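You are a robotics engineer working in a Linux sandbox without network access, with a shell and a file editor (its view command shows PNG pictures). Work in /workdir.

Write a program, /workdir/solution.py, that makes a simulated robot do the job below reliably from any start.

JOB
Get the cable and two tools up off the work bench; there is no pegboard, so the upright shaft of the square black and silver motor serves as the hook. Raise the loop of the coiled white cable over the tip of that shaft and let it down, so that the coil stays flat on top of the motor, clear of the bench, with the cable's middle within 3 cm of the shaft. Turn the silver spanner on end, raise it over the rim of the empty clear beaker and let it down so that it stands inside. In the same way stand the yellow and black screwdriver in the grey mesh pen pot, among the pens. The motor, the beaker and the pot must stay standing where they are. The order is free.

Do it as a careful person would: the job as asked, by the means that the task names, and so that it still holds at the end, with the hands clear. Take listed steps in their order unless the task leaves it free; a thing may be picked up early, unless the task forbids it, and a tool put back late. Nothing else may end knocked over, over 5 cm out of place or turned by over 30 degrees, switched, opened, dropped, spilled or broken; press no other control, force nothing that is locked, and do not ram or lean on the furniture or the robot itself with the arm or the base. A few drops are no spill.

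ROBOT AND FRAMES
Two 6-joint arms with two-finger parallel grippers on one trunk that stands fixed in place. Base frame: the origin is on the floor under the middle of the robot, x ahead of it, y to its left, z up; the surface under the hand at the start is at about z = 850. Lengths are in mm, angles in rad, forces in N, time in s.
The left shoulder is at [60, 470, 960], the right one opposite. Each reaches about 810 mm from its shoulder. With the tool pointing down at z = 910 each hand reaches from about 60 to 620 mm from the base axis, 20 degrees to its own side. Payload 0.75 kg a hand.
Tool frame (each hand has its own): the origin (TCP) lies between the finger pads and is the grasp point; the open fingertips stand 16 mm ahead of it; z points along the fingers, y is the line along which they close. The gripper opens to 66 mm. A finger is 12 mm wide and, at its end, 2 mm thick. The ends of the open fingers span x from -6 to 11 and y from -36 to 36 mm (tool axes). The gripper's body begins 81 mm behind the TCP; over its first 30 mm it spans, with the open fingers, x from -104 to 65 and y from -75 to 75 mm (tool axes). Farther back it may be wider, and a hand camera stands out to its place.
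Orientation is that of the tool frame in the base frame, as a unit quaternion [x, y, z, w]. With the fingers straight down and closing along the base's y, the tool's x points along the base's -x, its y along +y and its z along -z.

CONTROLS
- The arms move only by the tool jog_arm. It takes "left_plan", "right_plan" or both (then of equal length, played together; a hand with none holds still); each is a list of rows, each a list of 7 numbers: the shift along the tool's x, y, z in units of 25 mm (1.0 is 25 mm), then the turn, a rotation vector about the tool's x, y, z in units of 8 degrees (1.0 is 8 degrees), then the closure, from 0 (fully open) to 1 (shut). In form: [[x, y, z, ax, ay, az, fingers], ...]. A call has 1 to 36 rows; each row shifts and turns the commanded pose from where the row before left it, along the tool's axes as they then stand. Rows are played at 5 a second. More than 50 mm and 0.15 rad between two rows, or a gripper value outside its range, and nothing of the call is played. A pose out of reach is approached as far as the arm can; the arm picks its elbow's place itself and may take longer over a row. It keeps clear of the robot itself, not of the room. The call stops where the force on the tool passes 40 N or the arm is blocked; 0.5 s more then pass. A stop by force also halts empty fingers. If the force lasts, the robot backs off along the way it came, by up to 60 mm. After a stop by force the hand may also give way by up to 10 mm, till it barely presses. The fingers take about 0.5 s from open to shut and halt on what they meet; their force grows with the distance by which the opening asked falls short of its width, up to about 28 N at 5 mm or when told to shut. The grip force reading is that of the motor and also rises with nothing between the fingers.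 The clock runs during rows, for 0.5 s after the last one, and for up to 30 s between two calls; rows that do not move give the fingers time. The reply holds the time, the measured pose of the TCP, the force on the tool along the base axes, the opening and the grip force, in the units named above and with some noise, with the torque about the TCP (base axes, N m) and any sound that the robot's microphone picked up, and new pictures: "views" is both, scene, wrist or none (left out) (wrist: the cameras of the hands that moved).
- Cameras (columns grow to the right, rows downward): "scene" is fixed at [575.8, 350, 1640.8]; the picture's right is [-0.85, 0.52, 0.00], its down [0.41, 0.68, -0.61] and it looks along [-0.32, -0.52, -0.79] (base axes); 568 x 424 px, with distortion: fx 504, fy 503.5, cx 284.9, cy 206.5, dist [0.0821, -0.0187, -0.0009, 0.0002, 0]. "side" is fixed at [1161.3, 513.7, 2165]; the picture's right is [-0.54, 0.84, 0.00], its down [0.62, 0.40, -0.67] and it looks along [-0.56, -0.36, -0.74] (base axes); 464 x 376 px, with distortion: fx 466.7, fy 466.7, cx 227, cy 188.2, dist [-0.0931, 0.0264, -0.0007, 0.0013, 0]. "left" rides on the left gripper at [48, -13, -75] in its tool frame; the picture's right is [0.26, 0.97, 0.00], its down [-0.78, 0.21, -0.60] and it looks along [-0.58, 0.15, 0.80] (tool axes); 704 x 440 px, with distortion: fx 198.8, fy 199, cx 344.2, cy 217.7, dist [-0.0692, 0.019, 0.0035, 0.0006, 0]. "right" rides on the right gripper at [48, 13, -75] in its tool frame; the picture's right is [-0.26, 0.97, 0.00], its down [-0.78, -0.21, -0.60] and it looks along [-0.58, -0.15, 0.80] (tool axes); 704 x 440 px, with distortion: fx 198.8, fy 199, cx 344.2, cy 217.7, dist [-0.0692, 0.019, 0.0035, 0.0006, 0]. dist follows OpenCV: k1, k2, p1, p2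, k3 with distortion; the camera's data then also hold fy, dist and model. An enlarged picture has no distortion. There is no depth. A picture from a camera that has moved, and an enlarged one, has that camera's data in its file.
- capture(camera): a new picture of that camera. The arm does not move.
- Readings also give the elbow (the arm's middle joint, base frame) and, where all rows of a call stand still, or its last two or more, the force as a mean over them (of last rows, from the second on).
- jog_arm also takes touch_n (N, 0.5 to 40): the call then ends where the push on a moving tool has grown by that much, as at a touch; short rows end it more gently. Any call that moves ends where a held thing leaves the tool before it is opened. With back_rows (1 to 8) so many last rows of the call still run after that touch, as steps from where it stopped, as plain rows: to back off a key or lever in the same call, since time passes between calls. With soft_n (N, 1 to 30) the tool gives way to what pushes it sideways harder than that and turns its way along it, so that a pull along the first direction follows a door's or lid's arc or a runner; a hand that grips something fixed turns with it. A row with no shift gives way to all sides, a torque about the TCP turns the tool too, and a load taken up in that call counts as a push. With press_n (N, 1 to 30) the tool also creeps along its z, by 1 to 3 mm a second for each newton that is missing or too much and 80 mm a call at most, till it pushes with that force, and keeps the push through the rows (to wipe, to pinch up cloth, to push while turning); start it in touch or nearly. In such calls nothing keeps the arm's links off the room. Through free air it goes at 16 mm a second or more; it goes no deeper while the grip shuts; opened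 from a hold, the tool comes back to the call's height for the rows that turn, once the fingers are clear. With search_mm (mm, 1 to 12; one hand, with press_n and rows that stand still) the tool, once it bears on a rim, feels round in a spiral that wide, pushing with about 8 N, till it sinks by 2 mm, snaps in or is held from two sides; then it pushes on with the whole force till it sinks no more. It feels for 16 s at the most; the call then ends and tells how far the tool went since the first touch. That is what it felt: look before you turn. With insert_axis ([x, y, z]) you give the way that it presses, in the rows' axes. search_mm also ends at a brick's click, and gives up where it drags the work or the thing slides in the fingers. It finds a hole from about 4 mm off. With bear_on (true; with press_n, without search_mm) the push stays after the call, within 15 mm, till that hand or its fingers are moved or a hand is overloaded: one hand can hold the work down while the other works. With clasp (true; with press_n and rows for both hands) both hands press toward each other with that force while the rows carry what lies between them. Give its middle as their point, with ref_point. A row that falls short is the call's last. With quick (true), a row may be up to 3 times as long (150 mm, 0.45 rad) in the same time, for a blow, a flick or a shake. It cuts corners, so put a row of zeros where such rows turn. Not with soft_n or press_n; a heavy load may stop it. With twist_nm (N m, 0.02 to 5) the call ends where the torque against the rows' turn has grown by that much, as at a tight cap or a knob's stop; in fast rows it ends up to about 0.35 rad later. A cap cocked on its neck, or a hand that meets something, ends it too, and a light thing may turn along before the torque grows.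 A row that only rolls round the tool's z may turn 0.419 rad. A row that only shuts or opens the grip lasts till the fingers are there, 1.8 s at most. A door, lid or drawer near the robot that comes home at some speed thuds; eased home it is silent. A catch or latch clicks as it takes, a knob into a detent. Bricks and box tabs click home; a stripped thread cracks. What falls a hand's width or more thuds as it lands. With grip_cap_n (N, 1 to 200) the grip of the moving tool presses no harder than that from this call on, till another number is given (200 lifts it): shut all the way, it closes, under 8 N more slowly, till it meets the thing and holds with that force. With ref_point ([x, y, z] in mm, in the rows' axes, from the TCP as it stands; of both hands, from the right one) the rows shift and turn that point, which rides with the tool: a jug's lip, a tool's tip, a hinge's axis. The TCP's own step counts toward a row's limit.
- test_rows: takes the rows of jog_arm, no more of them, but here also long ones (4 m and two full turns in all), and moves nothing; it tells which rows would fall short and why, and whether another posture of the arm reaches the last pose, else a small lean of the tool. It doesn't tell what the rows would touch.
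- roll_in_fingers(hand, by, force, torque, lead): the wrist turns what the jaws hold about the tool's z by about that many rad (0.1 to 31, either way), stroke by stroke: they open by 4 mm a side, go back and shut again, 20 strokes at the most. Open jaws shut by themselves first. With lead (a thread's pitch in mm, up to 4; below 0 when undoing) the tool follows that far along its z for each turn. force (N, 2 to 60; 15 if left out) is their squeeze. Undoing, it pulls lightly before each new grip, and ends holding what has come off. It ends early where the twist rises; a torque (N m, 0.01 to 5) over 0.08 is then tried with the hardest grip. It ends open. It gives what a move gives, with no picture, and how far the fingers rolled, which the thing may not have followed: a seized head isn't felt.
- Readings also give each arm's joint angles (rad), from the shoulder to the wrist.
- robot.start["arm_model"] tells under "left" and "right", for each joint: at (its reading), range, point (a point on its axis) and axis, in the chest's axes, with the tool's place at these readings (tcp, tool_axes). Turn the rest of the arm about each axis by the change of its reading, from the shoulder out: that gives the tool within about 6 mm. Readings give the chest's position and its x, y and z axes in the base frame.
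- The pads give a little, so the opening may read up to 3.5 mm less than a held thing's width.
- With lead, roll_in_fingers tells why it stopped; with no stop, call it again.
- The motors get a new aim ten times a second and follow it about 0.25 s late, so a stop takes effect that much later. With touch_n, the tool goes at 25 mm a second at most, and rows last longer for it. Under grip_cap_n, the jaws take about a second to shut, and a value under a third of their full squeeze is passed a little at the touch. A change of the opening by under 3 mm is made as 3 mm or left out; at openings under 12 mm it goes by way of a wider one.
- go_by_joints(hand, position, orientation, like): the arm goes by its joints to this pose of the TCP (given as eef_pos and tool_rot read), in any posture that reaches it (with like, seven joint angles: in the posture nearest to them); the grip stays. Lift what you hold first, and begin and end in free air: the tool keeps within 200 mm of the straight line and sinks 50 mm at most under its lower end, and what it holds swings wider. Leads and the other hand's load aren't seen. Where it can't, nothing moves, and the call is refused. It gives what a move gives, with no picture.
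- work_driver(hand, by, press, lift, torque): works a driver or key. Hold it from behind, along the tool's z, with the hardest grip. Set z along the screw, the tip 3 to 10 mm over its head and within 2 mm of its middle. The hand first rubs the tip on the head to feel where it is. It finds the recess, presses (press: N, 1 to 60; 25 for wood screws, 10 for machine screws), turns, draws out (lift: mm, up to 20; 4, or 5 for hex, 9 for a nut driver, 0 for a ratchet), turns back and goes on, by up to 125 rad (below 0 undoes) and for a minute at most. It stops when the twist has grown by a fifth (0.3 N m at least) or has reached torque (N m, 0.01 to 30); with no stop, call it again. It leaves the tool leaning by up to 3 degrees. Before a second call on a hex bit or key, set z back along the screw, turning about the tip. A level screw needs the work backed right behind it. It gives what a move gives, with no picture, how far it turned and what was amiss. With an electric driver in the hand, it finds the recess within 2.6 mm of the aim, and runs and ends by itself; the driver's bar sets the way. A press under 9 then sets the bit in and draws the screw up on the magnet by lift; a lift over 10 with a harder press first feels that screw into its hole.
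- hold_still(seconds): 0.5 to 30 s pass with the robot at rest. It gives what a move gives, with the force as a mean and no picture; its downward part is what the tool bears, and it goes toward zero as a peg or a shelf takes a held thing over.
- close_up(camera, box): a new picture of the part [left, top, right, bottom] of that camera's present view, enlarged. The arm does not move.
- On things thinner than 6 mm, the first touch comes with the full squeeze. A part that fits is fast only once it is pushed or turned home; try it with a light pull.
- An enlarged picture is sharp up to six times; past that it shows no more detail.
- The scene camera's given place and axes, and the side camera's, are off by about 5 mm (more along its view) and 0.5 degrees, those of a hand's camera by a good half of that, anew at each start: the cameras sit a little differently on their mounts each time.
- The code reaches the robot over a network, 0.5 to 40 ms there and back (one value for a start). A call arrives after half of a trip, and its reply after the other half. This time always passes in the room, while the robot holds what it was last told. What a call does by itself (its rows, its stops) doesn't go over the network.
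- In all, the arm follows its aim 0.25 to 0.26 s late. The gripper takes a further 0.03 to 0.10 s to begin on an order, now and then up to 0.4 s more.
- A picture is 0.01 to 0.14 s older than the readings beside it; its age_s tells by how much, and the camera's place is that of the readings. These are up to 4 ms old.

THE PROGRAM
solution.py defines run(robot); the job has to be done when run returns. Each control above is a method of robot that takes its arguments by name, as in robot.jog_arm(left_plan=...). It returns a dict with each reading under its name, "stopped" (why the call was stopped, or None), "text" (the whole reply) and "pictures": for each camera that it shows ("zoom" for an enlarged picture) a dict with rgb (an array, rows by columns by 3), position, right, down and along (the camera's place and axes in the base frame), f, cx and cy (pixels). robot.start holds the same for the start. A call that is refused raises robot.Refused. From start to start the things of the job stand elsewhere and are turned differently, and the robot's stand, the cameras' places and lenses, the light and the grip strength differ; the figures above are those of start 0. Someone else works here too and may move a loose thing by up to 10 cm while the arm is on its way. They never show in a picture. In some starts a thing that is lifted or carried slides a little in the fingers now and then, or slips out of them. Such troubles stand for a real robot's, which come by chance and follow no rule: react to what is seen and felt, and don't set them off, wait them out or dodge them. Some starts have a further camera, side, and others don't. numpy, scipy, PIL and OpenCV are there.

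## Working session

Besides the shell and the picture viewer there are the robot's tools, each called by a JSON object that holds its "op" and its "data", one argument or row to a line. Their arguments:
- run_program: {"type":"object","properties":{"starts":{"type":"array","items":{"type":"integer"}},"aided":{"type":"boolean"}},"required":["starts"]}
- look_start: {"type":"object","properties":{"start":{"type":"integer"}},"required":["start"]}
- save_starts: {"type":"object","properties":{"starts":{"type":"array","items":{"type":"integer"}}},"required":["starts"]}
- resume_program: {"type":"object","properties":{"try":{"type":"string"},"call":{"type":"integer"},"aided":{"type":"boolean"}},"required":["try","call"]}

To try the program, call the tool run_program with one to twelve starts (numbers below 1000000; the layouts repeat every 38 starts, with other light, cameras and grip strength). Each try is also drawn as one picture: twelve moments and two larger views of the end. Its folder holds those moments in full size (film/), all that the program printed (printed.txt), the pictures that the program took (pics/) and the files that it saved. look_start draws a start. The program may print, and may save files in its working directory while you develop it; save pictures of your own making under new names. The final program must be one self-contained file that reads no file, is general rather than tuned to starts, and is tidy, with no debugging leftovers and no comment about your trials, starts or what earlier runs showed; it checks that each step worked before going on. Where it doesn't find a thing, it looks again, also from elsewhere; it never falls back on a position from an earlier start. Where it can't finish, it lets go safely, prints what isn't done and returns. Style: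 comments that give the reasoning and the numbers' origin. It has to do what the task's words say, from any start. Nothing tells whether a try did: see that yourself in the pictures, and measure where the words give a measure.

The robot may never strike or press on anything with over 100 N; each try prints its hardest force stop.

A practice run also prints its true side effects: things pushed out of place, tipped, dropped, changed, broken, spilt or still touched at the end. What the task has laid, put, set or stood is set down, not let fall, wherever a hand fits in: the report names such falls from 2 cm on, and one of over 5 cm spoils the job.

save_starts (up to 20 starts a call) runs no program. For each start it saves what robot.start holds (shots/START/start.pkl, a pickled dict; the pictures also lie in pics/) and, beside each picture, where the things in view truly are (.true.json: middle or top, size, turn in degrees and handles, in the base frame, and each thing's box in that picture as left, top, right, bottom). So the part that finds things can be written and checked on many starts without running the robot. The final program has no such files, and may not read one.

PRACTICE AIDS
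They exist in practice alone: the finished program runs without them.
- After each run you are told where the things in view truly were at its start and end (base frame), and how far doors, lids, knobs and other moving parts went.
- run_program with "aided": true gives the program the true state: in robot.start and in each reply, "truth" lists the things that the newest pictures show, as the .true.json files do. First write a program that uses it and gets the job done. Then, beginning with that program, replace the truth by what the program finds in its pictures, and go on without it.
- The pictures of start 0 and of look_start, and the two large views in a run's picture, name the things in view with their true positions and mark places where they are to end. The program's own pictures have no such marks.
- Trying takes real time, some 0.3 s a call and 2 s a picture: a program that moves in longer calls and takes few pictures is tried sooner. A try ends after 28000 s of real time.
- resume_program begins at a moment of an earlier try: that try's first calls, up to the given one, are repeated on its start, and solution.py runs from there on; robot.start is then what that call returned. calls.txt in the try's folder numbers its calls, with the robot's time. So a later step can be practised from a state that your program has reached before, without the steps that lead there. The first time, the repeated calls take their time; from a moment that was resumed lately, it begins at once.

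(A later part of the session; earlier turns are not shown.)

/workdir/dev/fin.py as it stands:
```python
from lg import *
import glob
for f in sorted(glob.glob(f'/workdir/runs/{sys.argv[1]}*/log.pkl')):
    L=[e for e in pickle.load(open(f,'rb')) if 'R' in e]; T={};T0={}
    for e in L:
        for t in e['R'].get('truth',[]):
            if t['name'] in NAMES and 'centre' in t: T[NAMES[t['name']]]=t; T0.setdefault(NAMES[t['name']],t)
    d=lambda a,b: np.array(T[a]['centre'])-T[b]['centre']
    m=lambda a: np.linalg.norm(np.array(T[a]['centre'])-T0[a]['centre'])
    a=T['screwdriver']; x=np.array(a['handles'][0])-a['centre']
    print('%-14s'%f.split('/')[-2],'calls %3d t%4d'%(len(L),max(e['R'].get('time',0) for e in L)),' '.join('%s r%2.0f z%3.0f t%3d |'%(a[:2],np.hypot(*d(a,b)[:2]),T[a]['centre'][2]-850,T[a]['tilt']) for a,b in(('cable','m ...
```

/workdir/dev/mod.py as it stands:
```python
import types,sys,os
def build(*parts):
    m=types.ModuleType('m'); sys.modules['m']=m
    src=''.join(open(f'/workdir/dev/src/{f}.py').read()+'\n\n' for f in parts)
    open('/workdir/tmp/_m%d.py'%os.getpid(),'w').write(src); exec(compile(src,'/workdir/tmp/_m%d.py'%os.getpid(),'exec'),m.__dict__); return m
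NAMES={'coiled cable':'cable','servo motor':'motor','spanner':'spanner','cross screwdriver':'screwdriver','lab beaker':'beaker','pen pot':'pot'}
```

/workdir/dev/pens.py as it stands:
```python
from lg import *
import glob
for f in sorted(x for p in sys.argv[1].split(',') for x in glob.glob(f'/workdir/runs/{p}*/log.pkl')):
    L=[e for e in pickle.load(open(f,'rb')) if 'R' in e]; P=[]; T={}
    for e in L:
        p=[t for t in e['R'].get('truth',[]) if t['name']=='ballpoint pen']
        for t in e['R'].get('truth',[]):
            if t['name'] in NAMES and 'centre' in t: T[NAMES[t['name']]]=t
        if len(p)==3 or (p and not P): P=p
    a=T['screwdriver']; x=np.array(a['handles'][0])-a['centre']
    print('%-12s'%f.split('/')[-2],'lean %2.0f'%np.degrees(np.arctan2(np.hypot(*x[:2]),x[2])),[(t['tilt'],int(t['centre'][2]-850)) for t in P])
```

{"op": "run_program", "data": {
  "starts": [18,32,36,5,10,12,22,26,34,30],
  "aided": true
}}

```text
start 18: the program ran to its end; ended at 215 s after 115 calls; force stops 0; side effects: none; picture: runs/020_start18/film.png
truly, at the start (base frame, mm): coiled cable middle [350.0, 14.0, 857.0], turned -90.0 degrees; servo motor middle [429.0, -143.0, 897.0], turned 39.0 degrees; spanner middle [317.0, -205.0, 854.0], turned 91.0 degrees; beaker top [430.0, -329.0, 854.0], turned -138.0 degrees; cross screwdriver middle [332.0, 172.0, 865.0], turned 172.0 degrees; pen pot top [440.0, 57.0, 854.0], turned -90.0 degrees; ballpoint pen middle [416.0, 43.0, 924.0], turned -90.0 degrees; lab beaker middle [431.0, -328.0, 897.0], turned -138.0 degrees; ballpoint pen middle [440.0, 85.0, 924.0], turned -90.0 degrees; turntable switch middle [522.0, -180.0, 905.0], turned to -25.0 degrees (shut -25.0, open 25.0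); speed dial middle [528.0, -330.0, 910.0], turned to -50.0 degrees (shut -50.0, open 50.0); ballpoint pen middle [464.0, 43.0, 924.0], turned -90.0 degrees; pen pot middle [440.0, 57.0, 899.0], turned -90.0 degrees; touch meter switch middle [533.0, -472.0, 910.0], turned to 25.0 degrees (shut -25.0, open 25.0); wooden ball middle [552.0, 86.0, 879.0], turned -90.0 degrees; turntable platter middle [675.0, -268.0, 906.0], turned to 0.0 degrees (shut 0.0, open 360.0)
truly, at the end (base frame, mm): coiled cable middle [425.0, -150.0, 927.0], turned -102.0 degrees; servo motor middle [429.0, -143.0, 897.0], turned 40.0 degrees; spanner middle [447.0, -337.0, 929.0], turned 156.0 degrees; beaker top [430.0, -329.0, 854.0], turned -138.0 degrees; cross screwdriver middle [429.0, 40.0, 940.0], turned 57.0 degrees; pen pot top [440.0, 57.0, 854.0], turned -90.0 degrees; lab beaker middle [431.0, -328.0, 897.0], turned -138.0 degrees; ballpoint pen middle [440.0, 85.0, 924.0], turned -90.0 degrees; ballpoint pen middle [420.0, 56.0, 920.0], turned -160.0 degrees; hex key middle [360.0, -513.0, 853.0], turned -90.0 degrees; speed dial middle [528.0, -330.0, 910.0], turned to -50.0 degrees (shut -50.0, open 50.0); turntable switch middle [522.0, -180.0, 905.0], turned to -25.0 degrees (shut -25.0, open 25.0); pen pot middle [440.0, 57.0, 899.0], turned -90.0 degrees; ballpoint pen middle [464.0, 43.0, 924.0], turned -90.0 degrees; bench scale tare button middle [514.0, 445.0, 869.0], slid to -0.0 (shut 0.0, open 2.0); red ball middle [552.0, 238.0, 884.0], turned -90.0 degrees
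truly, parts that move: turntable switch turns from -25 (shut) to 25 (open) degrees: -25 at the start, -25 to -25 on the way, -25 at the end; speed dial turns from -50 (shut) to 50 (open) degrees: -50 at the start, -50 to -50 on the way, -50 at the end; touch meter switch turns from -25 (shut) to 25 (open) degrees: 25 at the start, 25 to 25 on the way, 25 at the end; turntable platter turns from 0 (shut) to 360 (open) degrees: 0 at the start, 0 to 0 on the way, 0 at the end; reset button slides from 0 (shut) to 4 (open) mm: -0 at the start, -0 to -0 on the way, -0 at the end; bench scale tare button slides from 0 (shut) to 2 (open) mm: -0 at the start, -0 to -0 on the way, -0 at the end; roll timer switch turns from -25 (shut) to 25 (open) degrees: -25 at the start, -25 to -25 on the way, -25 at the end; grey bench drawer slides from 0 (shut) to 330 (open) mm: 0 at the start, 0 to 0 on the way, 0 at the end
The cable is in its place at the motor.
The spanner is in its place at the beaker.
The screwdriver is in its place at the pot.

start 32: the program ran to its end; ended at 229 s after 121 calls; force stops 0; side effects: none; picture: runs/020_start32/film.png
truly, at the start (base frame, mm): coiled cable middle [293.0, -15.0, 857.0], turned -90.0 degrees; servo motor middle [402.0, -121.0, 897.0], turned 36.0 degrees; spanner middle [307.0, -223.0, 854.0], turned 97.0 degrees; beaker top [398.0, -278.0, 854.0], turned -82.0 degrees; cross screwdriver middle [304.0, 196.0, 865.0], turned 176.0 degrees; pen pot top [417.0, 9.0, 854.0], turned 2.0 degrees; ballpoint pen middle [389.0, 8.0, 924.0], turned 2.0 degrees; ballpoint pen middle [430.0, 34.0, 924.0], turned 2.0 degrees; ballpoint pen middle [432.0, -15.0, 924.0], turned 3.0 degrees; pen pot middle [417.0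, 9.0, 899.0], turned 2.0 degrees; lab beaker middle [398.0, -276.0, 897.0], turned -82.0 degrees; wooden ball middle [512.0, 99.0, 879.0], turned -90.0 degrees; blue ball middle [512.0, 175.0, 882.0], turned -90.0 degrees; turntable switch middle [522.0, -230.0, 905.0], turned to -25.0 degrees (shut -25.0, open 25.0); red ball middle [512.0, 251.0, 884.0], turned -90.0 degrees; ball tray middle [550.0, 175.0, 863.0], turned -90.0 degrees
truly, at the end (base frame, mm): coiled cable middle [406.0, -132.0, 927.0], turned -75.0 degrees; servo motor middle [402.0, -121.0, 897.0], turned 37.0 degrees; spanner middle [399.0, -298.0, 930.0], turned -97.0 degrees; cross screwdriver middle [405.0, -5.0, 943.0], turned 41.0 degrees; pen pot top [417.0, 9.0, 854.0], turned 2.0 degrees; lab beaker middle [398.0, -277.0, 897.0], turned -83.0 degrees; hex key middle [320.0, -500.0, 853.0], turned -90.0 degrees; jar lid middle [290.0, 630.0, 949.0], turned -90.0 degrees; turntable switch middle [522.0, -230.0, 905.0], turned to -25.0 degrees (shut -25.0, open 25.0); red ball middle [512.0, 251.0, 884.0], turned -90.0 degrees; bead jar middle [290.0, 630.0, 901.0], turned -90.0 degrees; ballpoint pen middle [398.0, 19.0, 921.0], turned -3.0 degrees; speed dial middle [528.0, -380.0, 910.0], turned to -50.0 degrees (shut -50.0, open 50.0); ballpoint pen middle [389.0, 8.0, 924.0], turned 2.0 degrees; bench scale tare button middle [514.0, 395.0, 869.0], slid to -0.0 (shut 0.0, open 2.0); ballpoint pen middle [432.0, -15.0, 924.0], turned 3.0 degrees
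truly, parts that move: turntable switch turns from -25 (shut) to 25 (open) degrees: -25 at the start, -25 to -25 on the way, -25 at the end; speed dial turns from -50 (shut) to 50 (open) degrees: -50 at the start, -50 to -50 on the way, -50 at the end; bench scale tare button slides from 0 (shut) to 2 (open) mm: -0 at the start, -0 to -0 on the way, -0 at the end; roll timer switch turns from -25 (shut) to 25 (open) degrees: -25 at the start, -25 to -25 on the way, -25 at the end; grey bench drawer slides from 0 (shut) to 330 (open) mm: 0 at the start, 0 to 0 on the way, 0 at the end; reset button slides from 0 (shut) to 4 (open) mm: -0 at the start, -0 to -0 on the way, -0 at the end; turntable platter turns from 0 (shut) to 360 (open) degrees: 0 at the start, 0 to 0 on the way, 0 at the end
The cable is in its place at the motor.
The spanner is in its place at the beaker.
The screwdriver is in its place at the pot.

start 36: the program ran to its end; ended at 314 s after 184 calls; force stops 0; side effects: none; picture: runs/020_start36/film.png
truly, at the start (base frame, mm): coiled cable middle [256.0, -76.0, 857.0], turned -90.0 degrees; servo motor middle [384.0, -52.0, 897.0], turned -23.0 degrees; spanner middle [296.0, -283.0, 854.0], turned 68.0 degrees; beaker top [410.0, -244.0, 854.0], turned -48.0 degrees; cross screwdriver middle [277.0, 242.0, 865.0], turned 124.0 degrees; pen pot top [381.0, 79.0, 854.0], turned -81.0 degrees; ballpoint pen middle [359.0, 61.0, 924.0], turned -81.0 degrees; ballpoint pen middle [377.0, 107.0, 924.0], turned -81.0 degrees; ballpoint pen middle [407.0, 68.0, 924.0], turned -82.0 degrees; pen pot middle [381.0, 79.0, 899.0], turned -81.0 degrees; lab beaker middle [409.0, -243.0, 897.0], turned -48.0 degrees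; turntable switch middle [522.0, -230.0, 905.0], turned to -25.0 degrees (shut -25.0, open 25.0); wooden ball middle [513.0, 99.0, 879.0], turned -90.0 degrees; blue ball middle [513.0, 175.0, 882.0], turned -90.0 degrees; speed dial middle [528.0, -380.0, 910.0], turned to -50.0 degrees (shut -50.0, open 50.0); red ball middle [513.0, 251.0, 884.0], turned -90.0 degrees
truly, at the end (base frame, mm): coiled cable middle [380.0, -60.0, 927.0], turned -102.0 degrees; servo motor middle [384.0, -52.0, 897.0], turned -23.0 degrees; spanner middle [395.0, -235.0, 931.0], turned 162.0 degrees; beaker top [410.0, -245.0, 854.0], turned -48.0 degrees; cross screwdriver middle [394.0, 96.0, 943.0], turned -170.0 degrees; pen pot top [381.0, 79.0, 854.0], turned -81.0 degrees; lab beaker middle [409.0, -243.0, 897.0], turned -48.0 degrees; ballpoint pen middle [377.0, 107.0, 924.0], turned -81.0 degrees; ballpoint pen middle [359.0, 61.0, 924.0], turned -81.0 degrees; hex key middle [321.0, -500.0, 853.0], turned -90.0 degrees; ballpoint pen middle [407.0, 68.0, 924.0], turned -82.0 degrees; pen pot middle [381.0, 79.0, 899.0], turned -81.0 degrees; jar lid middle [290.0, 630.0, 949.0], turned -90.0 degrees; red ball middle [513.0, 251.0, 884.0], turned -90.0 degrees; turntable switch middle [522.0, -230.0, 905.0], turned to -25.0 degrees (shut -25.0, open 25.0); speed dial middle [528.0, -380.0, 910.0], turned to -50.0 degrees (shut -50.0, open 50.0)
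truly, parts that move: turntable switch turns from -25 (shut) to 25 (open) degrees: -25 at the start, -25 to -25 on the way, -25 at the end; speed dial turns from -50 (shut) to 50 (open) degrees: -50 at the start, -50 to -50 on the way, -50 at the end; reset button slides from 0 (shut) to 4 (open) mm: -0 at the start, -0 to -0 on the way, -0 at the end; roll timer switch turns from -25 (shut) to 25 (open) degrees: -25 at the start, -25 to -25 on the way, -25 at the end; touch meter switch turns from -25 (shut) to 25 (open) degrees: 25 at the start, 25 to 25 on the way, 25 at the end; zero button slides from 0 (shut) to 4 (open) mm: -0 at the start, -0 to -0 on the way, -0 at the end; turntable platter turns from 0 (shut) to 360 (open) degrees: 0 at the start, 0 to 0 on the way, 0 at the end; bench scale tare button slides from 0 (shut) to 2 (open) mm: -0 at the start, -0 to -0 on the way, -0 at the end
Setback: the cable is no longer under the hand.
Setback: the right arm was stopped in row 11 (right hand): the held thing left the tool; the commanded pose is now the measured one.
Setback: the right arm was stopped in row 6 (right hand): the held thing left the tool; the commanded pose is now the measured one.
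The cable is in its place at the motor.
The spanner is in its place at the beaker.
The screwdriver is in its place at the pot.

start 5: the program ran to its end; ended at 326 s after 163 calls; force stops 0; side effects: none; picture: runs/020_start5/film.png
truly, at the start (base frame, mm): coiled cable middle [337.0, 4.0, 857.0], turned -90.0 degrees; servo motor middle [355.0, -112.0, 897.0], turned 1.0 degrees; spanner middle [275.0, -165.0, 854.0], turned -104.0 degrees; beaker top [406.0, -212.0, 854.0], turned -106.0 degrees; cross screwdriver middle [257.0, 230.0, 865.0], turned -92.0 degrees; pen pot top [353.0, 186.0, 854.0], turned 0.0 degrees; ballpoint pen middle [325.0, 186.0, 924.0], turned 0.0 degrees; ballpoint pen middle [367.0, 162.0, 924.0], turned 0.0 degrees; ballpoint pen middle [367.0, 210.0, 924.0], turned -1.0 degrees; pen pot middle [353.0, 186.0, 899.0], turned 0.0 degrees; lab beaker middle [406.0, -210.0, 897.0], turned -106.0 degrees; wooden ball middle [502.0, 149.0, 879.0], turned -90.0 degrees; blue ball middle [502.0, 225.0, 882.0], turned -90.0 degrees; turntable switch middle [522.0, -180.0, 905.0], turned to -25.0 degrees (shut -25.0, open 25.0); red ball middle [502.0, 301.0, 884.0], turned -90.0 degrees; ball tray middle [540.0, 225.0, 863.0], turned -90.0 degrees
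truly, at the end (base frame, mm): coiled cable middle [352.0, -112.0, 927.0], turned -160.0 degrees; servo motor middle [355.0, -112.0, 897.0], turned 1.0 degrees; spanner middle [414.0, -229.0, 930.0], turned -62.0 degrees; beaker top [406.0, -212.0, 854.0], turned -106.0 degrees; cross screwdriver middle [366.0, 178.0, 944.0], turned 139.0 degrees; pen pot top [353.0, 186.0, 854.0], turned 0.0 degrees; ballpoint pen middle [325.0, 186.0, 924.0], turned 0.0 degrees; ballpoint pen middle [334.0, 176.0, 921.0], turned 3.0 degrees; ballpoint pen middle [366.0, 211.0, 924.0], turned -1.0 degrees; pen pot middle [353.0, 186.0, 899.0], turned 0.0 degrees; lab beaker middle [406.0, -210.0, 897.0], turned -106.0 degrees; hex key middle [310.0, -450.0, 853.0], turned -90.0 degrees; red ball middle [502.0, 301.0, 884.0], turned -90.0 degrees; speed dial middle [528.0, -330.0, 910.0], turned to -50.0 degrees (shut -50.0, open 50.0); blue ball middle [502.0, 225.0, 882.0], turned -90.0 degrees; turntable switch middle [522.0, -180.0, 905.0], turned to -25.0 degrees (shut -25.0, open 25.0)
truly, parts that move: turntable switch turns from -25 (shut) to 25 (open) degrees: -25 at the start, -25 to -25 on the way, -25 at the end; speed dial turns from -50 (shut) to 50 (open) degrees: -50 at the start, -50 to -50 on the way, -50 at the end; reset button slides from 0 (shut) to 4 (open) mm: -0 at the start, -0 to -0 on the way, -0 at the end; roll timer switch turns from -25 (shut) to 25 (open) degrees: -25 at the start, -25 to -25 on the way, -25 at the end; grey bench drawer slides from 0 (shut) to 330 (open) mm: 0 at the start, 0 to 0 on the way, 0 at the end; touch meter switch turns from -25 (shut) to 25 (open) degrees: 25 at the start, 25 to 25 on the way, 25 at the end; turntable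 platter turns from 0 (shut) to 360 (open) degrees: 0 at the start, 0 to 0 on the way, 0 at the end; bench scale tare button slides from 0 (shut) to 2 (open) mm: -0 at the start, -0 to -0 on the way, -0 at the end
Setback: the right arm was stopped in row 11 (right hand): the held thing left the tool; the commanded pose is now the measured one.
The cable is in its place at the motor.
The spanner is in its place at the beaker.
The screwdriver is in its place at the pot.

start 10: the program ran to its end; ended at 249 s after 131 calls; force stops 0; side effects: none; picture: runs/020_start10/film.png
truly, at the start (base frame, mm): coiled cable middle [251.0, -50.0, 857.0], turned -90.0 degrees; servo motor middle [479.0, -109.0, 897.0], turned -80.0 degrees; spanner middle [304.0, -268.0, 854.0], turned -95.0 degrees; beaker top [388.0, -207.0, 854.0], turned -84.0 degrees; cross screwdriver middle [280.0, 304.0, 865.0], turned -124.0 degrees; pen pot top [378.0, 98.0, 854.0], turned -9.0 degrees; lab beaker middle [388.0, -205.0, 897.0], turned -84.0 degrees; ballpoint pen middle [350.0, 102.0, 924.0], turned -9.0 degrees; turntable switch middle [522.0, -230.0, 905.0], turned to -25.0 degrees (shut -25.0, open 25.0); ballpoint pen middle [388.0, 72.0, 924.0], turned -8.0 degrees; ballpoint pen middle [396.0, 120.0, 924.0], turned -9.0 degrees; pen pot middle [378.0, 98.0, 899.0], turned -9.0 degrees; speed dial middle [528.0, -380.0, 910.0], turned to -50.0 degrees (shut -50.0, open 50.0); reset button middle [630.0, -115.0, 899.0], slid to -0.0 (shut 0.0, open 4.0); wooden ball middle [517.0, 99.0, 879.0], turned -90.0 degrees; blue ball middle [517.0, 175.0, 882.0], turned -90.0 degrees
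truly, at the end (base frame, mm): coiled cable middle [471.0, -100.0, 927.0], turned 171.0 degrees; servo motor middle [479.0, -107.0, 897.0], turned -79.0 degrees; spanner middle [406.0, -210.0, 930.0], turned -4.0 degrees; beaker top [387.0, -207.0, 854.0], turned -84.0 degrees; cross screwdriver middle [360.0, 106.0, 941.0], turned -42.0 degrees; pen pot top [378.0, 98.0, 854.0], turned -9.0 degrees; lab beaker middle [387.0, -205.0, 897.0], turned -84.0 degrees; ballpoint pen middle [351.0, 100.0, 923.0], turned -12.0 degrees; ballpoint pen middle [396.0, 119.0, 924.0], turned -9.0 degrees; ballpoint pen middle [389.0, 71.0, 924.0], turned -8.0 degrees; hex key middle [325.0, -500.0, 853.0], turned -90.0 degrees; pen pot middle [378.0, 98.0, 899.0], turned -9.0 degrees; jar lid middle [290.0, 630.0, 949.0], turned -90.0 degrees; turntable switch middle [522.0, -230.0, 905.0], turned to -25.0 degrees (shut -25.0, open 25.0); speed dial middle [528.0, -380.0, 910.0], turned to -50.0 degrees (shut -50.0, open 50.0); red ball middle [517.0, 251.0, 884.0], turned -90.0 degrees
truly, parts that move: turntable switch turns from -25 (shut) to 25 (open) degrees: -25 at the start, -25 to -25 on the way, -25 at the end; speed dial turns from -50 (shut) to 50 (open) degrees: -50 at the start, -50 to -50 on the way, -50 at the end; reset button slides from 0 (shut) to 4 (open) mm: -0 at the start, -0 to -0 on the way, -0 at the end; turntable platter turns from 0 (shut) to 360 (open) degrees: 0 at the start, 0 to 0 on the way, 0 at the end; roll timer switch turns from -25 (shut) to 25 (open) degrees: -25 at the start, -25 to -25 on the way, -25 at the end; grey bench drawer slides from 0 (shut) to 330 (open) mm: 0 at the start, 0 to 0 on the way, 0 at the end; zero button slides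 from 0 (shut) to 4 (open) mm: -0 at the start, -0 to -0 on the way, -0 at the end; bench scale tare button slides from 0 (shut) to 2 (open) mm: -0 at the start, -0 to -0 on the way, -0 at the end
The cable is in its place at the motor.
The spanner is in its place at the beaker.
The screwdriver is in its place at the pot.

start 12: the program ran to its end; ended at 208 s after 112 calls; force stops 0; side effects: none; picture: runs/020_start12/film.png
truly, at the start (base frame, mm): coiled cable middle [247.0, -74.0, 857.0], turned -90.0 degrees; servo motor middle [345.0, -101.0, 897.0], turned -142.0 degrees; spanner middle [333.0, -312.0, 854.0], turned -88.0 degrees; beaker top [437.0, -234.0, 854.0], turned -124.0 degrees; cross screwdriver middle [312.0, 211.0, 865.0], turned -30.0 degrees; pen pot top [390.0, 43.0, 854.0], turned -135.0 degrees; ballpoint pen middle [363.0, 50.0, 924.0], turned -135.0 degrees; ballpoint pen middle [397.0, 16.0, 924.0], turned -136.0 degrees; ballpoint pen middle [410.0, 63.0, 924.0], turned -135.0 degrees; pen pot middle [390.0, 43.0, 899.0], turned -135.0 degrees; wooden ball middle [500.0, 99.0, 879.0], turned -90.0 degrees; blue ball middle [500.0, 175.0, 882.0], turned -90.0 degrees; lab beaker middle [438.0, -233.0, 897.0], turned -124.0 degrees; red ball middle [500.0, 251.0, 884.0], turned -90.0 degrees; ball tray middle [538.0, 175.0, 863.0], turned -90.0 degrees; turntable switch middle [522.0, -230.0, 905.0], turned to -25.0 degrees (shut -25.0, open 25.0)
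truly, at the end (base frame, mm): coiled cable middle [338.0, -104.0, 927.0], turned -153.0 degrees; servo motor middle [345.0, -101.0, 897.0], turned -142.0 degrees; spanner middle [455.0, -229.0, 930.0], turned 8.0 degrees; cross screwdriver middle [404.0, 54.0, 942.0], turned -178.0 degrees; pen pot top [386.0, 44.0, 854.0], turned -134.0 degrees; lab beaker middle [437.0, -233.0, 897.0], turned -124.0 degrees; ballpoint pen middle [355.0, 51.0, 924.0], turned -155.0 degrees; hex key middle [308.0, -500.0, 853.0], turned -90.0 degrees; ballpoint pen middle [406.0, 63.0, 923.0], turned -132.0 degrees; jar lid middle [290.0, 630.0, 949.0], turned -90.0 degrees; red ball middle [500.0, 251.0, 884.0], turned -90.0 degrees; pen pot middle [386.0, 44.0, 899.0], turned -134.0 degrees; ballpoint pen middle [394.0, 17.0, 924.0], turned -134.0 degrees; turntable switch middle [522.0, -230.0, 905.0], turned to -25.0 degrees (shut -25.0, open 25.0); speed dial middle [528.0, -380.0, 910.0], turned to -50.0 degrees (shut -50.0, open 50.0); blue ball middle [500.0, 175.0, 882.0], turned -90.0 degrees
truly, parts that move: turntable switch turns from -25 (shut) to 25 (open) degrees: -25 at the start, -25 to -25 on the way, -25 at the end; speed dial turns from -50 (shut) to 50 (open) degrees: -50 at the start, -50 to -50 on the way, -50 at the end; grey bench drawer slides from 0 (shut) to 330 (open) mm: 0 at the start, 0 to 0 on the way, 0 at the end; roll timer switch turns from -25 (shut) to 25 (open) degrees: -25 at the start, -25 to -25 on the way, -25 at the end; reset button slides from 0 (shut) to 4 (open) mm: -0 at the start, -0 to -0 on the way, -0 at the end; turntable platter turns from 0 (shut) to 360 (open) degrees: 0 at the start, 0 to 0 on the way, 0 at the end;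 touch meter switch turns from -25 (shut) to 25 (open) degrees: 25 at the start, 25 to 25 on the way, 25 at the end
The cable is in its place at the motor.
The spanner is in its place at the beaker.
The screwdriver is in its place at the pot.

start 22: the program ran to its end; ended at 295 s after 169 calls; force stops 0; side effects: pot pen was pushed out of place; picture: runs/020_start22/film.png
truly, at the start (base frame, mm): coiled cable middle [348.0, -60.0, 857.0], turned -90.0 degrees; servo motor middle [533.0, 21.0, 897.0], turned 82.0 degrees; spanner middle [281.0, -264.0, 854.0], turned 30.0 degrees; cross screwdriver middle [358.0, 333.0, 865.0], turned -88.0 degrees; pen pot top [350.0, 72.0, 854.0], turned -44.0 degrees; ballpoint pen middle [330.0, 92.0, 924.0], turned -44.0 degrees; ballpoint pen middle [377.0, 79.0, 924.0], turned -45.0 degrees; ballpoint pen middle [343.0, 45.0, 924.0], turned -44.0 degrees; pen pot middle [350.0, 72.0, 899.0], turned -44.0 degrees; lab beaker middle [476.0, -168.0, 897.0], turned 120.0 degrees; wooden ball middle [552.0, 143.0, 879.0], turned -90.0 degrees; blue ball middle [552.0, 219.0, 882.0], turned -90.0 degrees; turntable switch middle [522.0, -230.0, 905.0], turned to -25.0 degrees (shut -25.0, open 25.0); red ball middle [552.0, 295.0, 884.0], turned -90.0 degrees; ball tray middle [590.0, 219.0, 863.0], turned -90.0 degrees; grey bench drawer middle [421.0, 236.0, 724.0], slid to 0.0 (shut 0.0, open 330.0)
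truly, at the end (base frame, mm): coiled cable middle [529.0, 17.0, 927.0], turned -137.0 degrees; servo motor middle [533.0, 21.0, 897.0], turned 82.0 degrees; spanner middle [489.0, -153.0, 930.0], turned 47.0 degrees; beaker top [475.0, -166.0, 854.0], turned 120.0 degrees; cross screwdriver middle [349.0, 90.0, 942.0], turned -88.0 degrees; pen pot top [350.0, 72.0, 854.0], turned -45.0 degrees; ballpoint pen middle [331.0, 92.0, 924.0], turned -44.0 degrees; ballpoint pen middle [334.0, 73.0, 917.0], turned -45.0 degrees; ballpoint pen middle [377.0, 79.0, 924.0], turned -45.0 degrees; hex key middle [360.0, -456.0, 853.0], turned -90.0 degrees; pen pot middle [350.0, 72.0, 899.0], turned -45.0 degrees; jar lid middle [290.0, 630.0, 949.0], turned -90.0 degrees; lab beaker middle [476.0, -168.0, 897.0], turned 120.0 degrees; turntable switch middle [522.0, -230.0, 905.0], turned to -25.0 degrees (shut -25.0, open 25.0); speed dial middle [528.0, -380.0, 910.0], turned to -50.0 degrees (shut -50.0, open 50.0); bead jar middle [290.0, 630.0, 901.0], turned -90.0 degrees
truly, parts that move: turntable switch turns from -25 (shut) to 25 (open) degrees: -25 at the start, -25 to -25 on the way, -25 at the end; grey bench drawer slides from 0 (shut) to 330 (open) mm: 0 at the start, 0 to 0 on the way, 0 at the end; roll timer switch turns from -25 (shut) to 25 (open) degrees: -25 at the start, -25 to -25 on the way, -25 at the end; reset button slides from 0 (shut) to 4 (open) mm: -0 at the start, -0 to -0 on the way, -0 at the end; speed dial turns from -50 (shut) to 50 (open) degrees: -50 at the start, -50 to -50 on the way, -50 at the end; bench scale tare button slides from 0 (shut) to 2 (open) mm: -0 at the start, -0 to -0 on the way, -0 at the end; touch meter switch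 turns from -25 (shut) to 25 (open) degrees: 25 at the start, 25 to 25 on the way, 25 at the end; turntable platter turns from 0 (shut) to 360 (open) degrees: 0 at the start, 0 to 0 on the way, 0 at the end
Setback: the spanner is not between the fingers.
Setback: the right arm was stopped in row 7 (right hand): the held thing left the tool; the commanded pose is now the measured one.
The cable is in its place at the motor.
The spanner is in its place at the beaker.
The screwdriver is in its place at the pot.

start 26: the program ran to its end; ended at 279 s after 152 calls; force stops 1, the hardest at 42 N; side effects: beaker tipped; beaker was pushed out of place; picture: runs/020_start26/film.png
truly, at the start (base frame, mm): coiled cable middle [290.0, -78.0, 857.0], turned -90.0 degrees; servo motor middle [516.0, -38.0, 897.0], turned 85.0 degrees; spanner middle [316.0, -291.0, 854.0], turned -88.0 degrees; beaker top [407.0, -219.0, 854.0], turned -162.0 degrees; cross screwdriver middle [309.0, 114.0, 865.0], turned -108.0 degrees; pen pot top [435.0, 103.0, 854.0], turned -95.0 degrees; ballpoint pen middle [410.0, 91.0, 924.0], turned -94.0 degrees; lab beaker middle [409.0, -218.0, 897.0], turned -162.0 degrees; ballpoint pen middle [437.0, 131.0, 924.0], turned -95.0 degrees; ballpoint pen middle [458.0, 87.0, 924.0], turned -95.0 degrees; pen pot middle [435.0, 103.0, 899.0], turned -95.0 degrees; turntable switch middle [522.0, -280.0, 905.0], turned to -25.0 degrees (shut -25.0, open 25.0); speed dial middle [528.0, -430.0, 910.0], turned to -50.0 degrees (shut -50.0, open 50.0); wooden ball middle [552.0, 92.0, 879.0], turned -90.0 degrees; blue ball middle [552.0, 168.0, 882.0], turned -90.0 degrees; reset button middle [630.0, -165.0,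 899.0], slid to -0.0 (shut 0.0, open 4.0)
truly, at the end (base frame, mm): coiled cable middle [513.0, -32.0, 927.0], turned -163.0 degrees; servo motor middle [516.0, -38.0, 897.0], turned 85.0 degrees; spanner middle [413.0, -347.0, 856.0], turned -74.0 degrees; beaker top [387.0, -247.0, 884.0], turned -168.0 degrees; cross screwdriver middle [427.0, 87.0, 942.0], turned 64.0 degrees; pen pot top [435.0, 103.0, 854.0], turned -95.0 degrees; lab beaker middle [397.0, -290.0, 886.0], turned -168.0 degrees; jar lid middle [290.0, 580.0, 949.0], turned -90.0 degrees; ballpoint pen middle [437.0, 131.0, 924.0], turned -95.0 degrees; ballpoint pen middle [410.0, 92.0, 924.0], turned -94.0 degrees; bead jar middle [290.0, 580.0, 901.0], turned -90.0 degrees; hex key middle [360.0, -507.0, 853.0], turned -90.0 degrees; pen pot middle [435.0, 103.0, 899.0], turned -95.0 degrees; ballpoint pen middle [458.0, 87.0, 924.0], turned -95.0 degrees; turntable switch middle [522.0, -280.0, 905.0], turned to -25.0 degrees (shut -25.0, open 25.0); bench scale tare button middle [514.0, 345.0, 869.0], slid to -0.0 (shut 0.0, open 2.0)
truly, parts that move: turntable switch turns from -25 (shut) to 25 (open) degrees: -25 at the start, -25 to -25 on the way, -25 at the end; speed dial turns from -50 (shut) to 50 (open) degrees: -50 at the start, -50 to -50 on the way, -50 at the end; reset button slides from 0 (shut) to 4 (open) mm: -0 at the start, -0 to -0 on the way, -0 at the end; roll timer switch turns from -25 (shut) to 25 (open) degrees: -25 at the start, -25 to -25 on the way, -25 at the end; bench scale tare button slides from 0 (shut) to 2 (open) mm: -0 at the start, -0 to -0 on the way, -0 at the end; touch meter switch turns from -25 (shut) to 25 (open) degrees: 25 at the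 start, 25 to 25 on the way, 25 at the end; turntable platter turns from 0 (shut) to 360 (open) degrees: 0 at the start, 0 to 0 on the way, 0 at the end; zero button slides from 0 (shut) to 4 (open) mm: -0 at the start, -0 to -0 on the way, -0 at the end
Setback: the right arm was stopped in row 8 (right hand): the held thing left the tool; the commanded pose is now the measured one.
Setback: the right arm was stopped in row 9 (right hand): the held thing left the tool; the commanded pose is now the measured one.
Setback: the right arm was stopped in row 16 (right hand): the held thing left the tool; the commanded pose is now the measured one.
The cable is in its place at the motor.
The spanner is in its place at the beaker.
The screwdriver is in its place at the pot.

start 34: the program ran to its end; ended at 235 s after 121 calls; force stops 0; side effects: none; picture: runs/020_start34/film.png
truly, at the start (base frame, mm): coiled cable middle [271.0, -85.0, 857.0], turned -90.0 degrees; servo motor middle [384.0, -88.0, 897.0], turned -176.0 degrees; spanner middle [344.0, -265.0, 854.0], turned -114.0 degrees; beaker top [386.0, -448.0, 854.0], turned 115.0 degrees; cross screwdriver middle [275.0, 178.0, 865.0], turned -78.0 degrees; pen pot top [483.0, -65.0, 854.0], turned 104.0 degrees; ballpoint pen middle [456.0, -57.0, 924.0], turned 103.0 degrees; ballpoint pen middle [503.0, -46.0, 924.0], turned 104.0 degrees; wooden ball middle [482.0, 49.0, 879.0], turned -90.0 degrees; ballpoint pen middle [490.0, -93.0, 924.0], turned 104.0 degrees; pen pot middle [483.0, -65.0, 899.0], turned 104.0 degrees; blue ball middle [482.0, 125.0, 882.0], turned -90.0 degrees; red ball middle [482.0, 201.0, 884.0], turned -90.0 degrees; ball tray middle [520.0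, 125.0, 863.0], turned -90.0 degrees; steel ball middle [558.0, 125.0, 874.0], turned -90.0 degrees; turntable switch middle [522.0, -280.0, 905.0], turned to -25.0 degrees (shut -25.0, open 25.0)
truly, at the end (base frame, mm): coiled cable middle [384.0, -80.0, 927.0], turned 125.0 degrees; servo motor middle [384.0, -88.0, 897.0], turned -176.0 degrees; spanner middle [381.0, -474.0, 930.0], turned -76.0 degrees; beaker top [377.0, -454.0, 854.0], turned 125.0 degrees; cross screwdriver middle [471.0, -47.0, 946.0], turned -114.0 degrees; pen pot top [483.0, -65.0, 854.0], turned 104.0 degrees; lab beaker middle [378.0, -456.0, 897.0], turned 125.0 degrees; jar lid middle [290.0, 580.0, 949.0], turned -90.0 degrees; bead jar middle [290.0, 580.0, 901.0], turned -90.0 degrees; hex key middle [290.0, -550.0, 853.0], turned -90.0 degrees; red ball middle [482.0, 201.0, 884.0], turned -90.0 degrees; turntable switch middle [522.0, -280.0, 905.0], turned to -25.0 degrees (shut -25.0, open 25.0); ballpoint pen middle [456.0, -57.0, 924.0], turned 103.0 degrees; blue ball middle [482.0, 125.0, 882.0], turned -90.0 degrees; bench scale tare button middle [514.0, 345.0, 869.0], slid to -0.0 (shut 0.0, open 2.0); ballpoint pen middle [490.0, -93.0, 924.0], turned 104.0 degrees
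truly, parts that move: turntable switch turns from -25 (shut) to 25 (open) degrees: -25 at the start, -25 to -25 on the way, -25 at the end; speed dial turns from -50 (shut) to 50 (open) degrees: -50 at the start, -50 to -50 on the way, -50 at the end; bench scale tare button slides from 0 (shut) to 2 (open) mm: -0 at the start, -0 to -0 on the way, -0 at the end; grey bench drawer slides from 0 (shut) to 330 (open) mm: 0 at the start, 0 to 0 on the way, 0 at the end; roll timer switch turns from -25 (shut) to 25 (open) degrees: -25 at the start, -25 to -25 on the way, -25 at the end; reset button slides from 0 (shut) to 4 (open) mm: -0 at the start, -0 to -0 on the way, -0 at the end; touch meter switch turns from -25 (shut) to 25 (open) degrees: 25 at the start, 25 to 25 on the way, 25 at the end; turntable platter turns from 0 (shut) to 360 (open) degrees: 0 at the start, 0 to 0 on the way, 0 at the end
The cable is in its place at the motor.
The spanner is in its place at the beaker.
The screwdriver is in its place at the pot.

start 30: the program ran to its end; ended at 270 s after 148 calls; force stops 0; side effects: none; picture: runs/020_start30/film.png
truly, at the start (base frame, mm): coiled cable middle [470.0, -169.0, 857.0], turned -90.0 degrees; servo motor middle [558.0, -197.0, 897.0], turned -39.0 degrees; spanner middle [350.0, -302.0, 854.0], turned -176.0 degrees; beaker top [407.0, -428.0, 854.0], turned 153.0 degrees; cross screwdriver middle [384.0, 111.0, 865.0], turned -10.0 degrees; pen pot top [423.0, -24.0, 854.0], turned -70.0 degrees; ballpoint pen middle [414.0, 2.0, 924.0], turned -70.0 degrees; ballpoint pen middle [405.0, -46.0, 924.0], turned -70.0 degrees; ballpoint pen middle [450.0, -30.0, 924.0], turned -71.0 degrees; pen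 pot middle [423.0, -24.0, 899.0], turned -70.0 degrees; lab beaker middle [409.0, -429.0, 897.0], turned 153.0 degrees; blue ball middle [552.0, 51.0, 882.0], turned -90.0 degrees; wooden ball middle [552.0, -25.0, 879.0], turned -90.0 degrees; red ball middle [552.0, 127.0, 884.0], turned -90.0 degrees; turntable switch middle [522.0, -280.0, 905.0], turned to -25.0 degrees (shut -25.0, open 25.0); ball tray middle [590.0, 52.0, 863.0], turned -90.0 degrees
truly, at the end (base frame, mm): coiled cable middle [558.0, -196.0, 927.0], turned -106.0 degrees; servo motor middle [558.0, -197.0, 897.0], turned -39.0 degrees; spanner middle [405.0, -409.0, 930.0], turned 95.0 degrees; beaker top [407.0, -428.0, 854.0], turned 154.0 degrees; cross screwdriver middle [408.0, -23.0, 943.0], turned 25.0 degrees; pen pot top [426.0, -23.0, 854.0], turned -71.0 degrees; jar lid middle [290.0, 580.0, 949.0], turned -90.0 degrees; lab beaker middle [408.0, -429.0, 897.0], turned 154.0 degrees; bead jar middle [290.0, 580.0, 901.0], turned -90.0 degrees; ballpoint pen middle [408.0, -44.0, 924.0], turned -71.0 degrees; turntable switch middle [522.0, -280.0, 905.0], turned to -25.0 degrees (shut -25.0, open 25.0); chequered calibration board middle [420.0, 580.0, 913.0], turned -90.0 degrees; speed dial middle [528.0, -430.0, 910.0], turned to -50.0 degrees (shut -50.0, open 50.0); ballpoint pen middle [453.0, -29.0, 924.0], turned -72.0 degrees; ballpoint pen middle [416.0, 4.0, 924.0], turned -72.0 degrees; pen pot middle [426.0, -23.0, 899.0], turned -71.0 degrees
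truly, parts that move: turntable switch turns from -25 (shut) to 25 (open) degrees: -25 at the start, -25 to -25 on the way, -25 at the end; speed dial turns from -50 (shut) to 50 (open) degrees: -50 at the start, -50 to -50 on the way, -50 at the end; bench scale tare button slides from 0 (shut) to 2 (open) mm: -0 at the start, -0 to -0 on the way, -0 at the end; reset button slides from 0 (shut) to 4 (open) mm: -0 at the start, -0 to -0 on the way, -0 at the end; roll timer switch turns from -25 (shut) to 25 (open) degrees: -25 at the start, -25 to -25 on the way, -25 at the end; turntable platter turns from 0 (shut) to 360 (open) degrees: 0 at the start, 0 to 0 on the way, 0 at the end; touch meter switch turns from -25 (shut) to 25 (open) degrees: 25 at the start, 25 to 25 on the way, 25 at the end; zero button slides from 0 (shut) to 4 (open) mm: -0 at the start, -0 to -0 on the way, -0 at the end
The cable is in its place at the motor.
The spanner is in its place at the beaker.
The screwdriver is in its place at the pot.
```

```bash
cd /workdir/dev; python fin.py 020; python pens.py 020; python lg.py 020_start26 30 125 | grep -v 'capture\|close_up' | cut -c1-250 | tail -62
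```

```text
020_start10    calls 132 t 248 ca r11 z 77 t  0 | sp r20 z 80 t 58 | sc r20 z 91 t111 | lean 28 foot -10.0 moved 2 1 0
020_start12    calls 113 t 207 ca r 8 z 77 t  0 | sp r18 z 80 t 58 | sc r21 z 92 t100 | lean 30 foot -7.0 moved 0 1 4
020_start18    calls 116 t 215 ca r 8 z 77 t  0 | sp r18 z 79 t 58 | sc r20 z 90 t117 | lean 28 foot -8.0 moved 0 0 0
020_start22    calls 170 t 294 ca r 6 z 77 t  0 | sp r20 z 80 t 58 | sc r18 z 92 t 98 | lean 30 foot -7.0 moved 0 0 0
020_start26    calls 153 t 278 ca r 7 z 77 t  0 | sp r59 z  6 t178 | sc r18 z 92 t 94 | lean 29 foot -6.0 moved 0 74 0
020_start30    calls 149 t 269 ca r 1 z 77 t  0 | sp r20 z 80 t 58 | sc r18 z 93 t 74 | lean 34 foot -5.0 moved 0 1 3
020_start32    calls 122 t 228 ca r12 z 77 t  0 | sp r21 z 80 t 58 | sc r18 z 93 t 89 | lean 28 foot -4.0 moved 0 1 0
020_start34    calls 122 t 234 ca r 8 z 77 t  0 | sp r18 z 80 t 59 | sc r22 z 96 t 72 | lean 30 foot -4.0 moved 0 11 0
020_start36    calls 185 t 313 ca r 9 z 77 t  0 | sp r16 z 81 t 80 | sc r21 z 93 t 92 | lean 29 foot -5.0 moved 0 0 0
020_start5     calls 164 t 325 ca r 3 z 77 t  0 | sp r21 z 80 t 58 | sc r15 z 94 t 56 | lean 35 foot 0.0 moved 0 0 0
020_start10  lean 28 [(11, 73), (11, 74), (10, 74)]
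020_start12  lean 30 [(0, 74), (13, 73), (11, 74)]
020_start18  lean 28 [(11, 74), (23, 70), (10, 74)]
020_start22  lean 30 [(10, 74), (30, 67), (10, 74)]
020_start26  lean 29 [(10, 74), (10, 74), (10, 74)]
020_start30  lean 34 [(10, 74), (10, 74), (10, 74)]
020_start32  lean 28 [(21, 71), (11, 74), (11, 74)]
020_start34  lean 30 [(10, 74), (10, 74), (11, 74)]
020_start36  lean 29 [(11, 74), (10, 74), (10, 74)]
020_start5   lean 35 [(10, 74), (21, 71), (10, 74)]
68 t117 r 4  d38 c0.36 [ 308.1 -359.6  886.3] w 42.5 F [ 2.  -0.8  7.2] 
69 t121 r 16 P d0 c0.36 [ 307.7 -359.2  870.7] w 42.5 F [ 0.7 -1.1  6.7] 
70 t123 r 7 P d0 c0.36 [ 308.4 -359.2  865.6] w 42.7 F [ 2.3 -1.1 17.1] 
71 t125 r 6 P d0 c0.36 [ 308.3 -359.2  865.6] w 42.7 F [ 0.4  0.1 14.2] 
     # down spanner -0.40 <310 -345 866 az93 el0> <311 -344 866 az93 el0>  TRUE [ 308 -299  854] -89
     # hover spanner 0.36 0.57 <308 -298 854 az93 el0> <306 -292 854 az93 el0> P <311 -344 866 az93 el0> 0.36  TRUE [ 308 -299  854] -89
73 t126 r 6 P d0 c1.00 [ 304.5 -359.4  864.9] w 18.5 F [ 1.7 -0.8  1.4] stopped in row 1 (right hand): the force on the tool passed its limit 
74 t127 r 5  d0 c1.00 [ 304.5 -359.4  864.9] w 18.5 F [ 0.4 -0.5  1. ] 
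     # shut spanner 18.50 <308 -350 865 az92 el0>  TRUE [ 307 -298  854] -91
75 t130 r 11  d130 c1.00 [ 302.7 -360.7  967.4] w 0.0 F [ 0.8 -0.9 -0.5] stopped in row 9 (right hand): the held thing left the tool; the comma
     # print Setback: the right arm was stopped in row 9 (right hand): the held thing left the tool; the commanded pose is now the measured one. 
76 t131 r 4  d42 c1.00 [ 302.3 -360.6 1002.5] w 0.0 F [ 0.6  0.9 -8.8] 
77 t137 r 26  d167 c1.00 [ 190.4 -301.9 1136.3] w 0.0 F [ -4.6  -6.9 -10.6] 
     # in place cable scene 0.73 <530 -27 926 az-165 el0> [517. -34. 850.] P  TRUE [513 -32 927] -163
81 t145 r 26  d149 c0.36 [ 299.2 -307.3 1030.5] w 41.9 F [-0.5  0.6  6.4] 
82 t146 r 1  d5 c0.36 [ 299.5 -310.  1025.5] w 41.9 F [0.9 2.7 7. ] 
     # lookout spanner True <300 -310 854 az91 el0> [[0.74 <304 -331 854 az91 el0>] [0.49 <293 -328 854 az82 el0>] [0.45 <304 -317 854 az-90 el0>]] P <300 -310 1026 az91 el0>  TRUE [ 300 -311  854] -89
85 t149 r 4  d79 c0.36 [ 306.8 -376.4  980.9] w 41.9 F [12.2  5.5  3.5] 
86 t151 r 6  d65 c0.36 [ 306.3 -378.7  922. ] w 41.9 F [0.1 1.3 6.7] 
     # hover spanner 0.39 0.59 <300 -310 854 az91 el0> <292 -305 854 az93 el0> P <302 -358 922 az91 el0> 0.39  TRUE [ 300 -311  854] -89
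88 t152 r 4  d37 c0.36 [ 300.  -372.6  886.4] w 41.9 F [ 2.7 -0.9  7.3] 
89 t156 r 16 P d0 c0.36 [ 300.  -372.4  872.5] w 41.9 F [ 1.7 -0.7  7.4] 
90 t158 r 8 P d0 c0.36 [ 300.4 -372.3  865.5] w 41.9 F [ 1.7  0.1 11.2] 
91 t160 r 6 P d0 c0.36 [ 300.4 -372.3  865.4] w 41.8 F [ 4.1 -1.4 11.8] 
     # down spanner -0.60 <302 -357 866 az93 el0> <303 -357 865 az93 el0>  TRUE [ 300 -311  854] -89
     # hover spanner 0.36 0.57 <300 -310 854 az93 el0> <300 -304 854 az94 el0> P <303 -357 866 az93 el0> 0.36  TRUE [ 300 -311  854] -89
93 t162 r 6 P d0 c1.00 [ 297.  -372.2  865.3] w 18.5 F [-4.5 -1.4 11.6] 
     # shut spanner 18.50 <300 -363 866 az93 el0>  TRUE [ 299 -311  854] -91
94 t164 r 11  d130 c1.00 [ 296.1 -373.7  982.5] w 17.5 F [ 1.2  2.  -9.8] 
95 t172 r 36  d289 c1.00 [ 418.5 -225.7 1127.6] w 16.9 F [ -6.9 -12.1  -3.8] 
96 t173 r 2  d4 c1.00 [ 419.7 -221.8 1123. ] w 16.9 F [ -6.1 -13.7  -3.8] 
     # hand spanner 0.70 [ 8 20  0] 1 [P] False <420 -222 1123 az145 el-76>  TRUE [ 445 -244 1059] 147
     # sight spanner 0.49 0.85 1 <428 -201 1075 az145 el-76> <454 -218 1071 az-34 el-71> <408 -214 850 az0 el0> [P] False <428 -202 1123 az145 el-76>  TRUE [ 445 -244 1059] 147
98 t176 r 11  d29 c1.00 [ 411.8 -241.4 1131.3] w 16.9 F [-10.  -10.3  -8.1] 
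     # hand spanner 0.62 [4 2 0] 1 [P] False <420 -221 1131 az146 el-43>  TRUE [ 408 -238 1062] -37
     # sight spanner 0.68 0.79 1 <422 -218 1071 az151 el-76> <413 -217 1067 az164 el-79> <408 -214 850 az0 el0> [P] False <424 -219 1131 az146 el-43>  TRUE [ 408 -238 1062] -37
100 t178 r 2  d12 c1.00 [ 421.2 -248.5 1132.8] w 16.9 F [ -9.1 -11.   -9.9] 
101 t182 r 16 P d0 c1.00 [ 421.7 -247.  1099.5] w 16.9 F [1.2 2.8 5.6] 
102 t186 r 16 P d0 c1.00 [ 421.6 -248.  1067.6] w 0.0 F [-3.3 -4.8 -4.4] stopped in row 16 (right hand): the held thing left the tool; the comm
     # print Setback: the right arm was stopped in row 16 (right hand): the held thing left the tool; the commanded pose is now the measured one. 
103 t190 r 20  d181 c1.00 [ 189.5 -301.5 1135.3] w 0.0 F [-0.1 -1.4  1.2] 
     # in place cable scene 0.73 <530 -27 926 az-165 el0> [517. -34. 850.] P  TRUE [513 -32 927] -163
     # in place spanner scene 0.88 True <438 -212 933 az-179 el-47> [ 408.2 -213.8  850. ] P  TRUE [ 413 -347  856] -74
108 t197 l 23  d183 c0.06 [ 283.7  134.2 1028.8] w 61.9 F [-5.9 12.2 -3.6] 
109 t198 l 1  d6 c0.06 [ 285.8  128.9 1026.8] w 61.9 F [-2.6  5.1  0.6] 
     # lookout screwdriver True <313 121 865 az-107 el0> [[0.97 <327 129 865 az-112 el0>] [0.87 <327 124 865 az-113 el0>] [0.84 <327 134 865 az-111 el0>]] P <286 129 1027 az-107 el0>  TRUE [309 114 865] -108
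112 t200 l 5  d101 c0.06 [354.7 190.3 988.4] w 61.9 F [ 4.4 -5.8  4.8] 
113 t201 l 1  d6 c0.06 [353.4 194.2 983.5] w 61.9 F [ 11.2 -12.8   2.3] 
114 t203 l 6  d62 c0.06 [354.6 195.4 935.5] w 61.9 F [ 2.1 -0.9  6.5] 
115 t204 l 2  d14 c0.06 [353.6 195.9 920.4] w 61.9 F [-3.9  3.7  2.1] 
     # hover screwdriver 0.48 0.43 <313 121 865 az-112 el0> <298 120 865 az-110 el0> P <339 188 920 az-112 el0> 0.48  TRUE [309 114 865] -108
117 t205 l 3  d34 c0.06 [337.2 193.3 892.4] w 61.9 F [ 1.2 -1.4  6.1] 
118 t209 l 16 P d0 c0.06 [337.2 192.8 874.6] w 61.9 F [1.4 0.2 6.6] 
119 t211 l 6 P d0 c0.06 [337.8 192.4 870.2] w 62.3 F [ 0.8  1.6 16.8] 
120 t212 l 6 P d0 c0.06 [337.6 192.4 870.1] w 61.9 F [-0.3  2.6 11.2] 
     # down screwdriver -1.39 <337 188 871 az-110 el0> <338 186 870 az-110 el0>  TRUE [309 114 865] -108
     # hover screwdriver 0.41 0.38 <313 121 865 az-110 el0> <309 116 865 az-115 el0> P <338 186 871 az-110 el0> 0.41  TRUE [309 114 865] -108
122 t215 l 6 P d0 c1.00 [336.9 192.8 868.6] w 32.6 F [0.3 0.3 7.2] 
     # shut screwdriver 32.60 <341 192 870 az-110 el0>  TRUE [309 114 866] -109
123 t218 l 11  d130 c1.00 [334.9 194.9 979.7] w 32.4 F [  0.8  -1.1 -10. ] 
124 t226 l 36  d277 c1.00 [ 374.   186.5 1311.5] w 32.0 F [-5.2  9.5 -9.6] 
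125 t230 l 18  d192 c1.00 [ 408.7   47.8 1190.4] w 32.0 F [-2.6  9.6 -0.9] 
```

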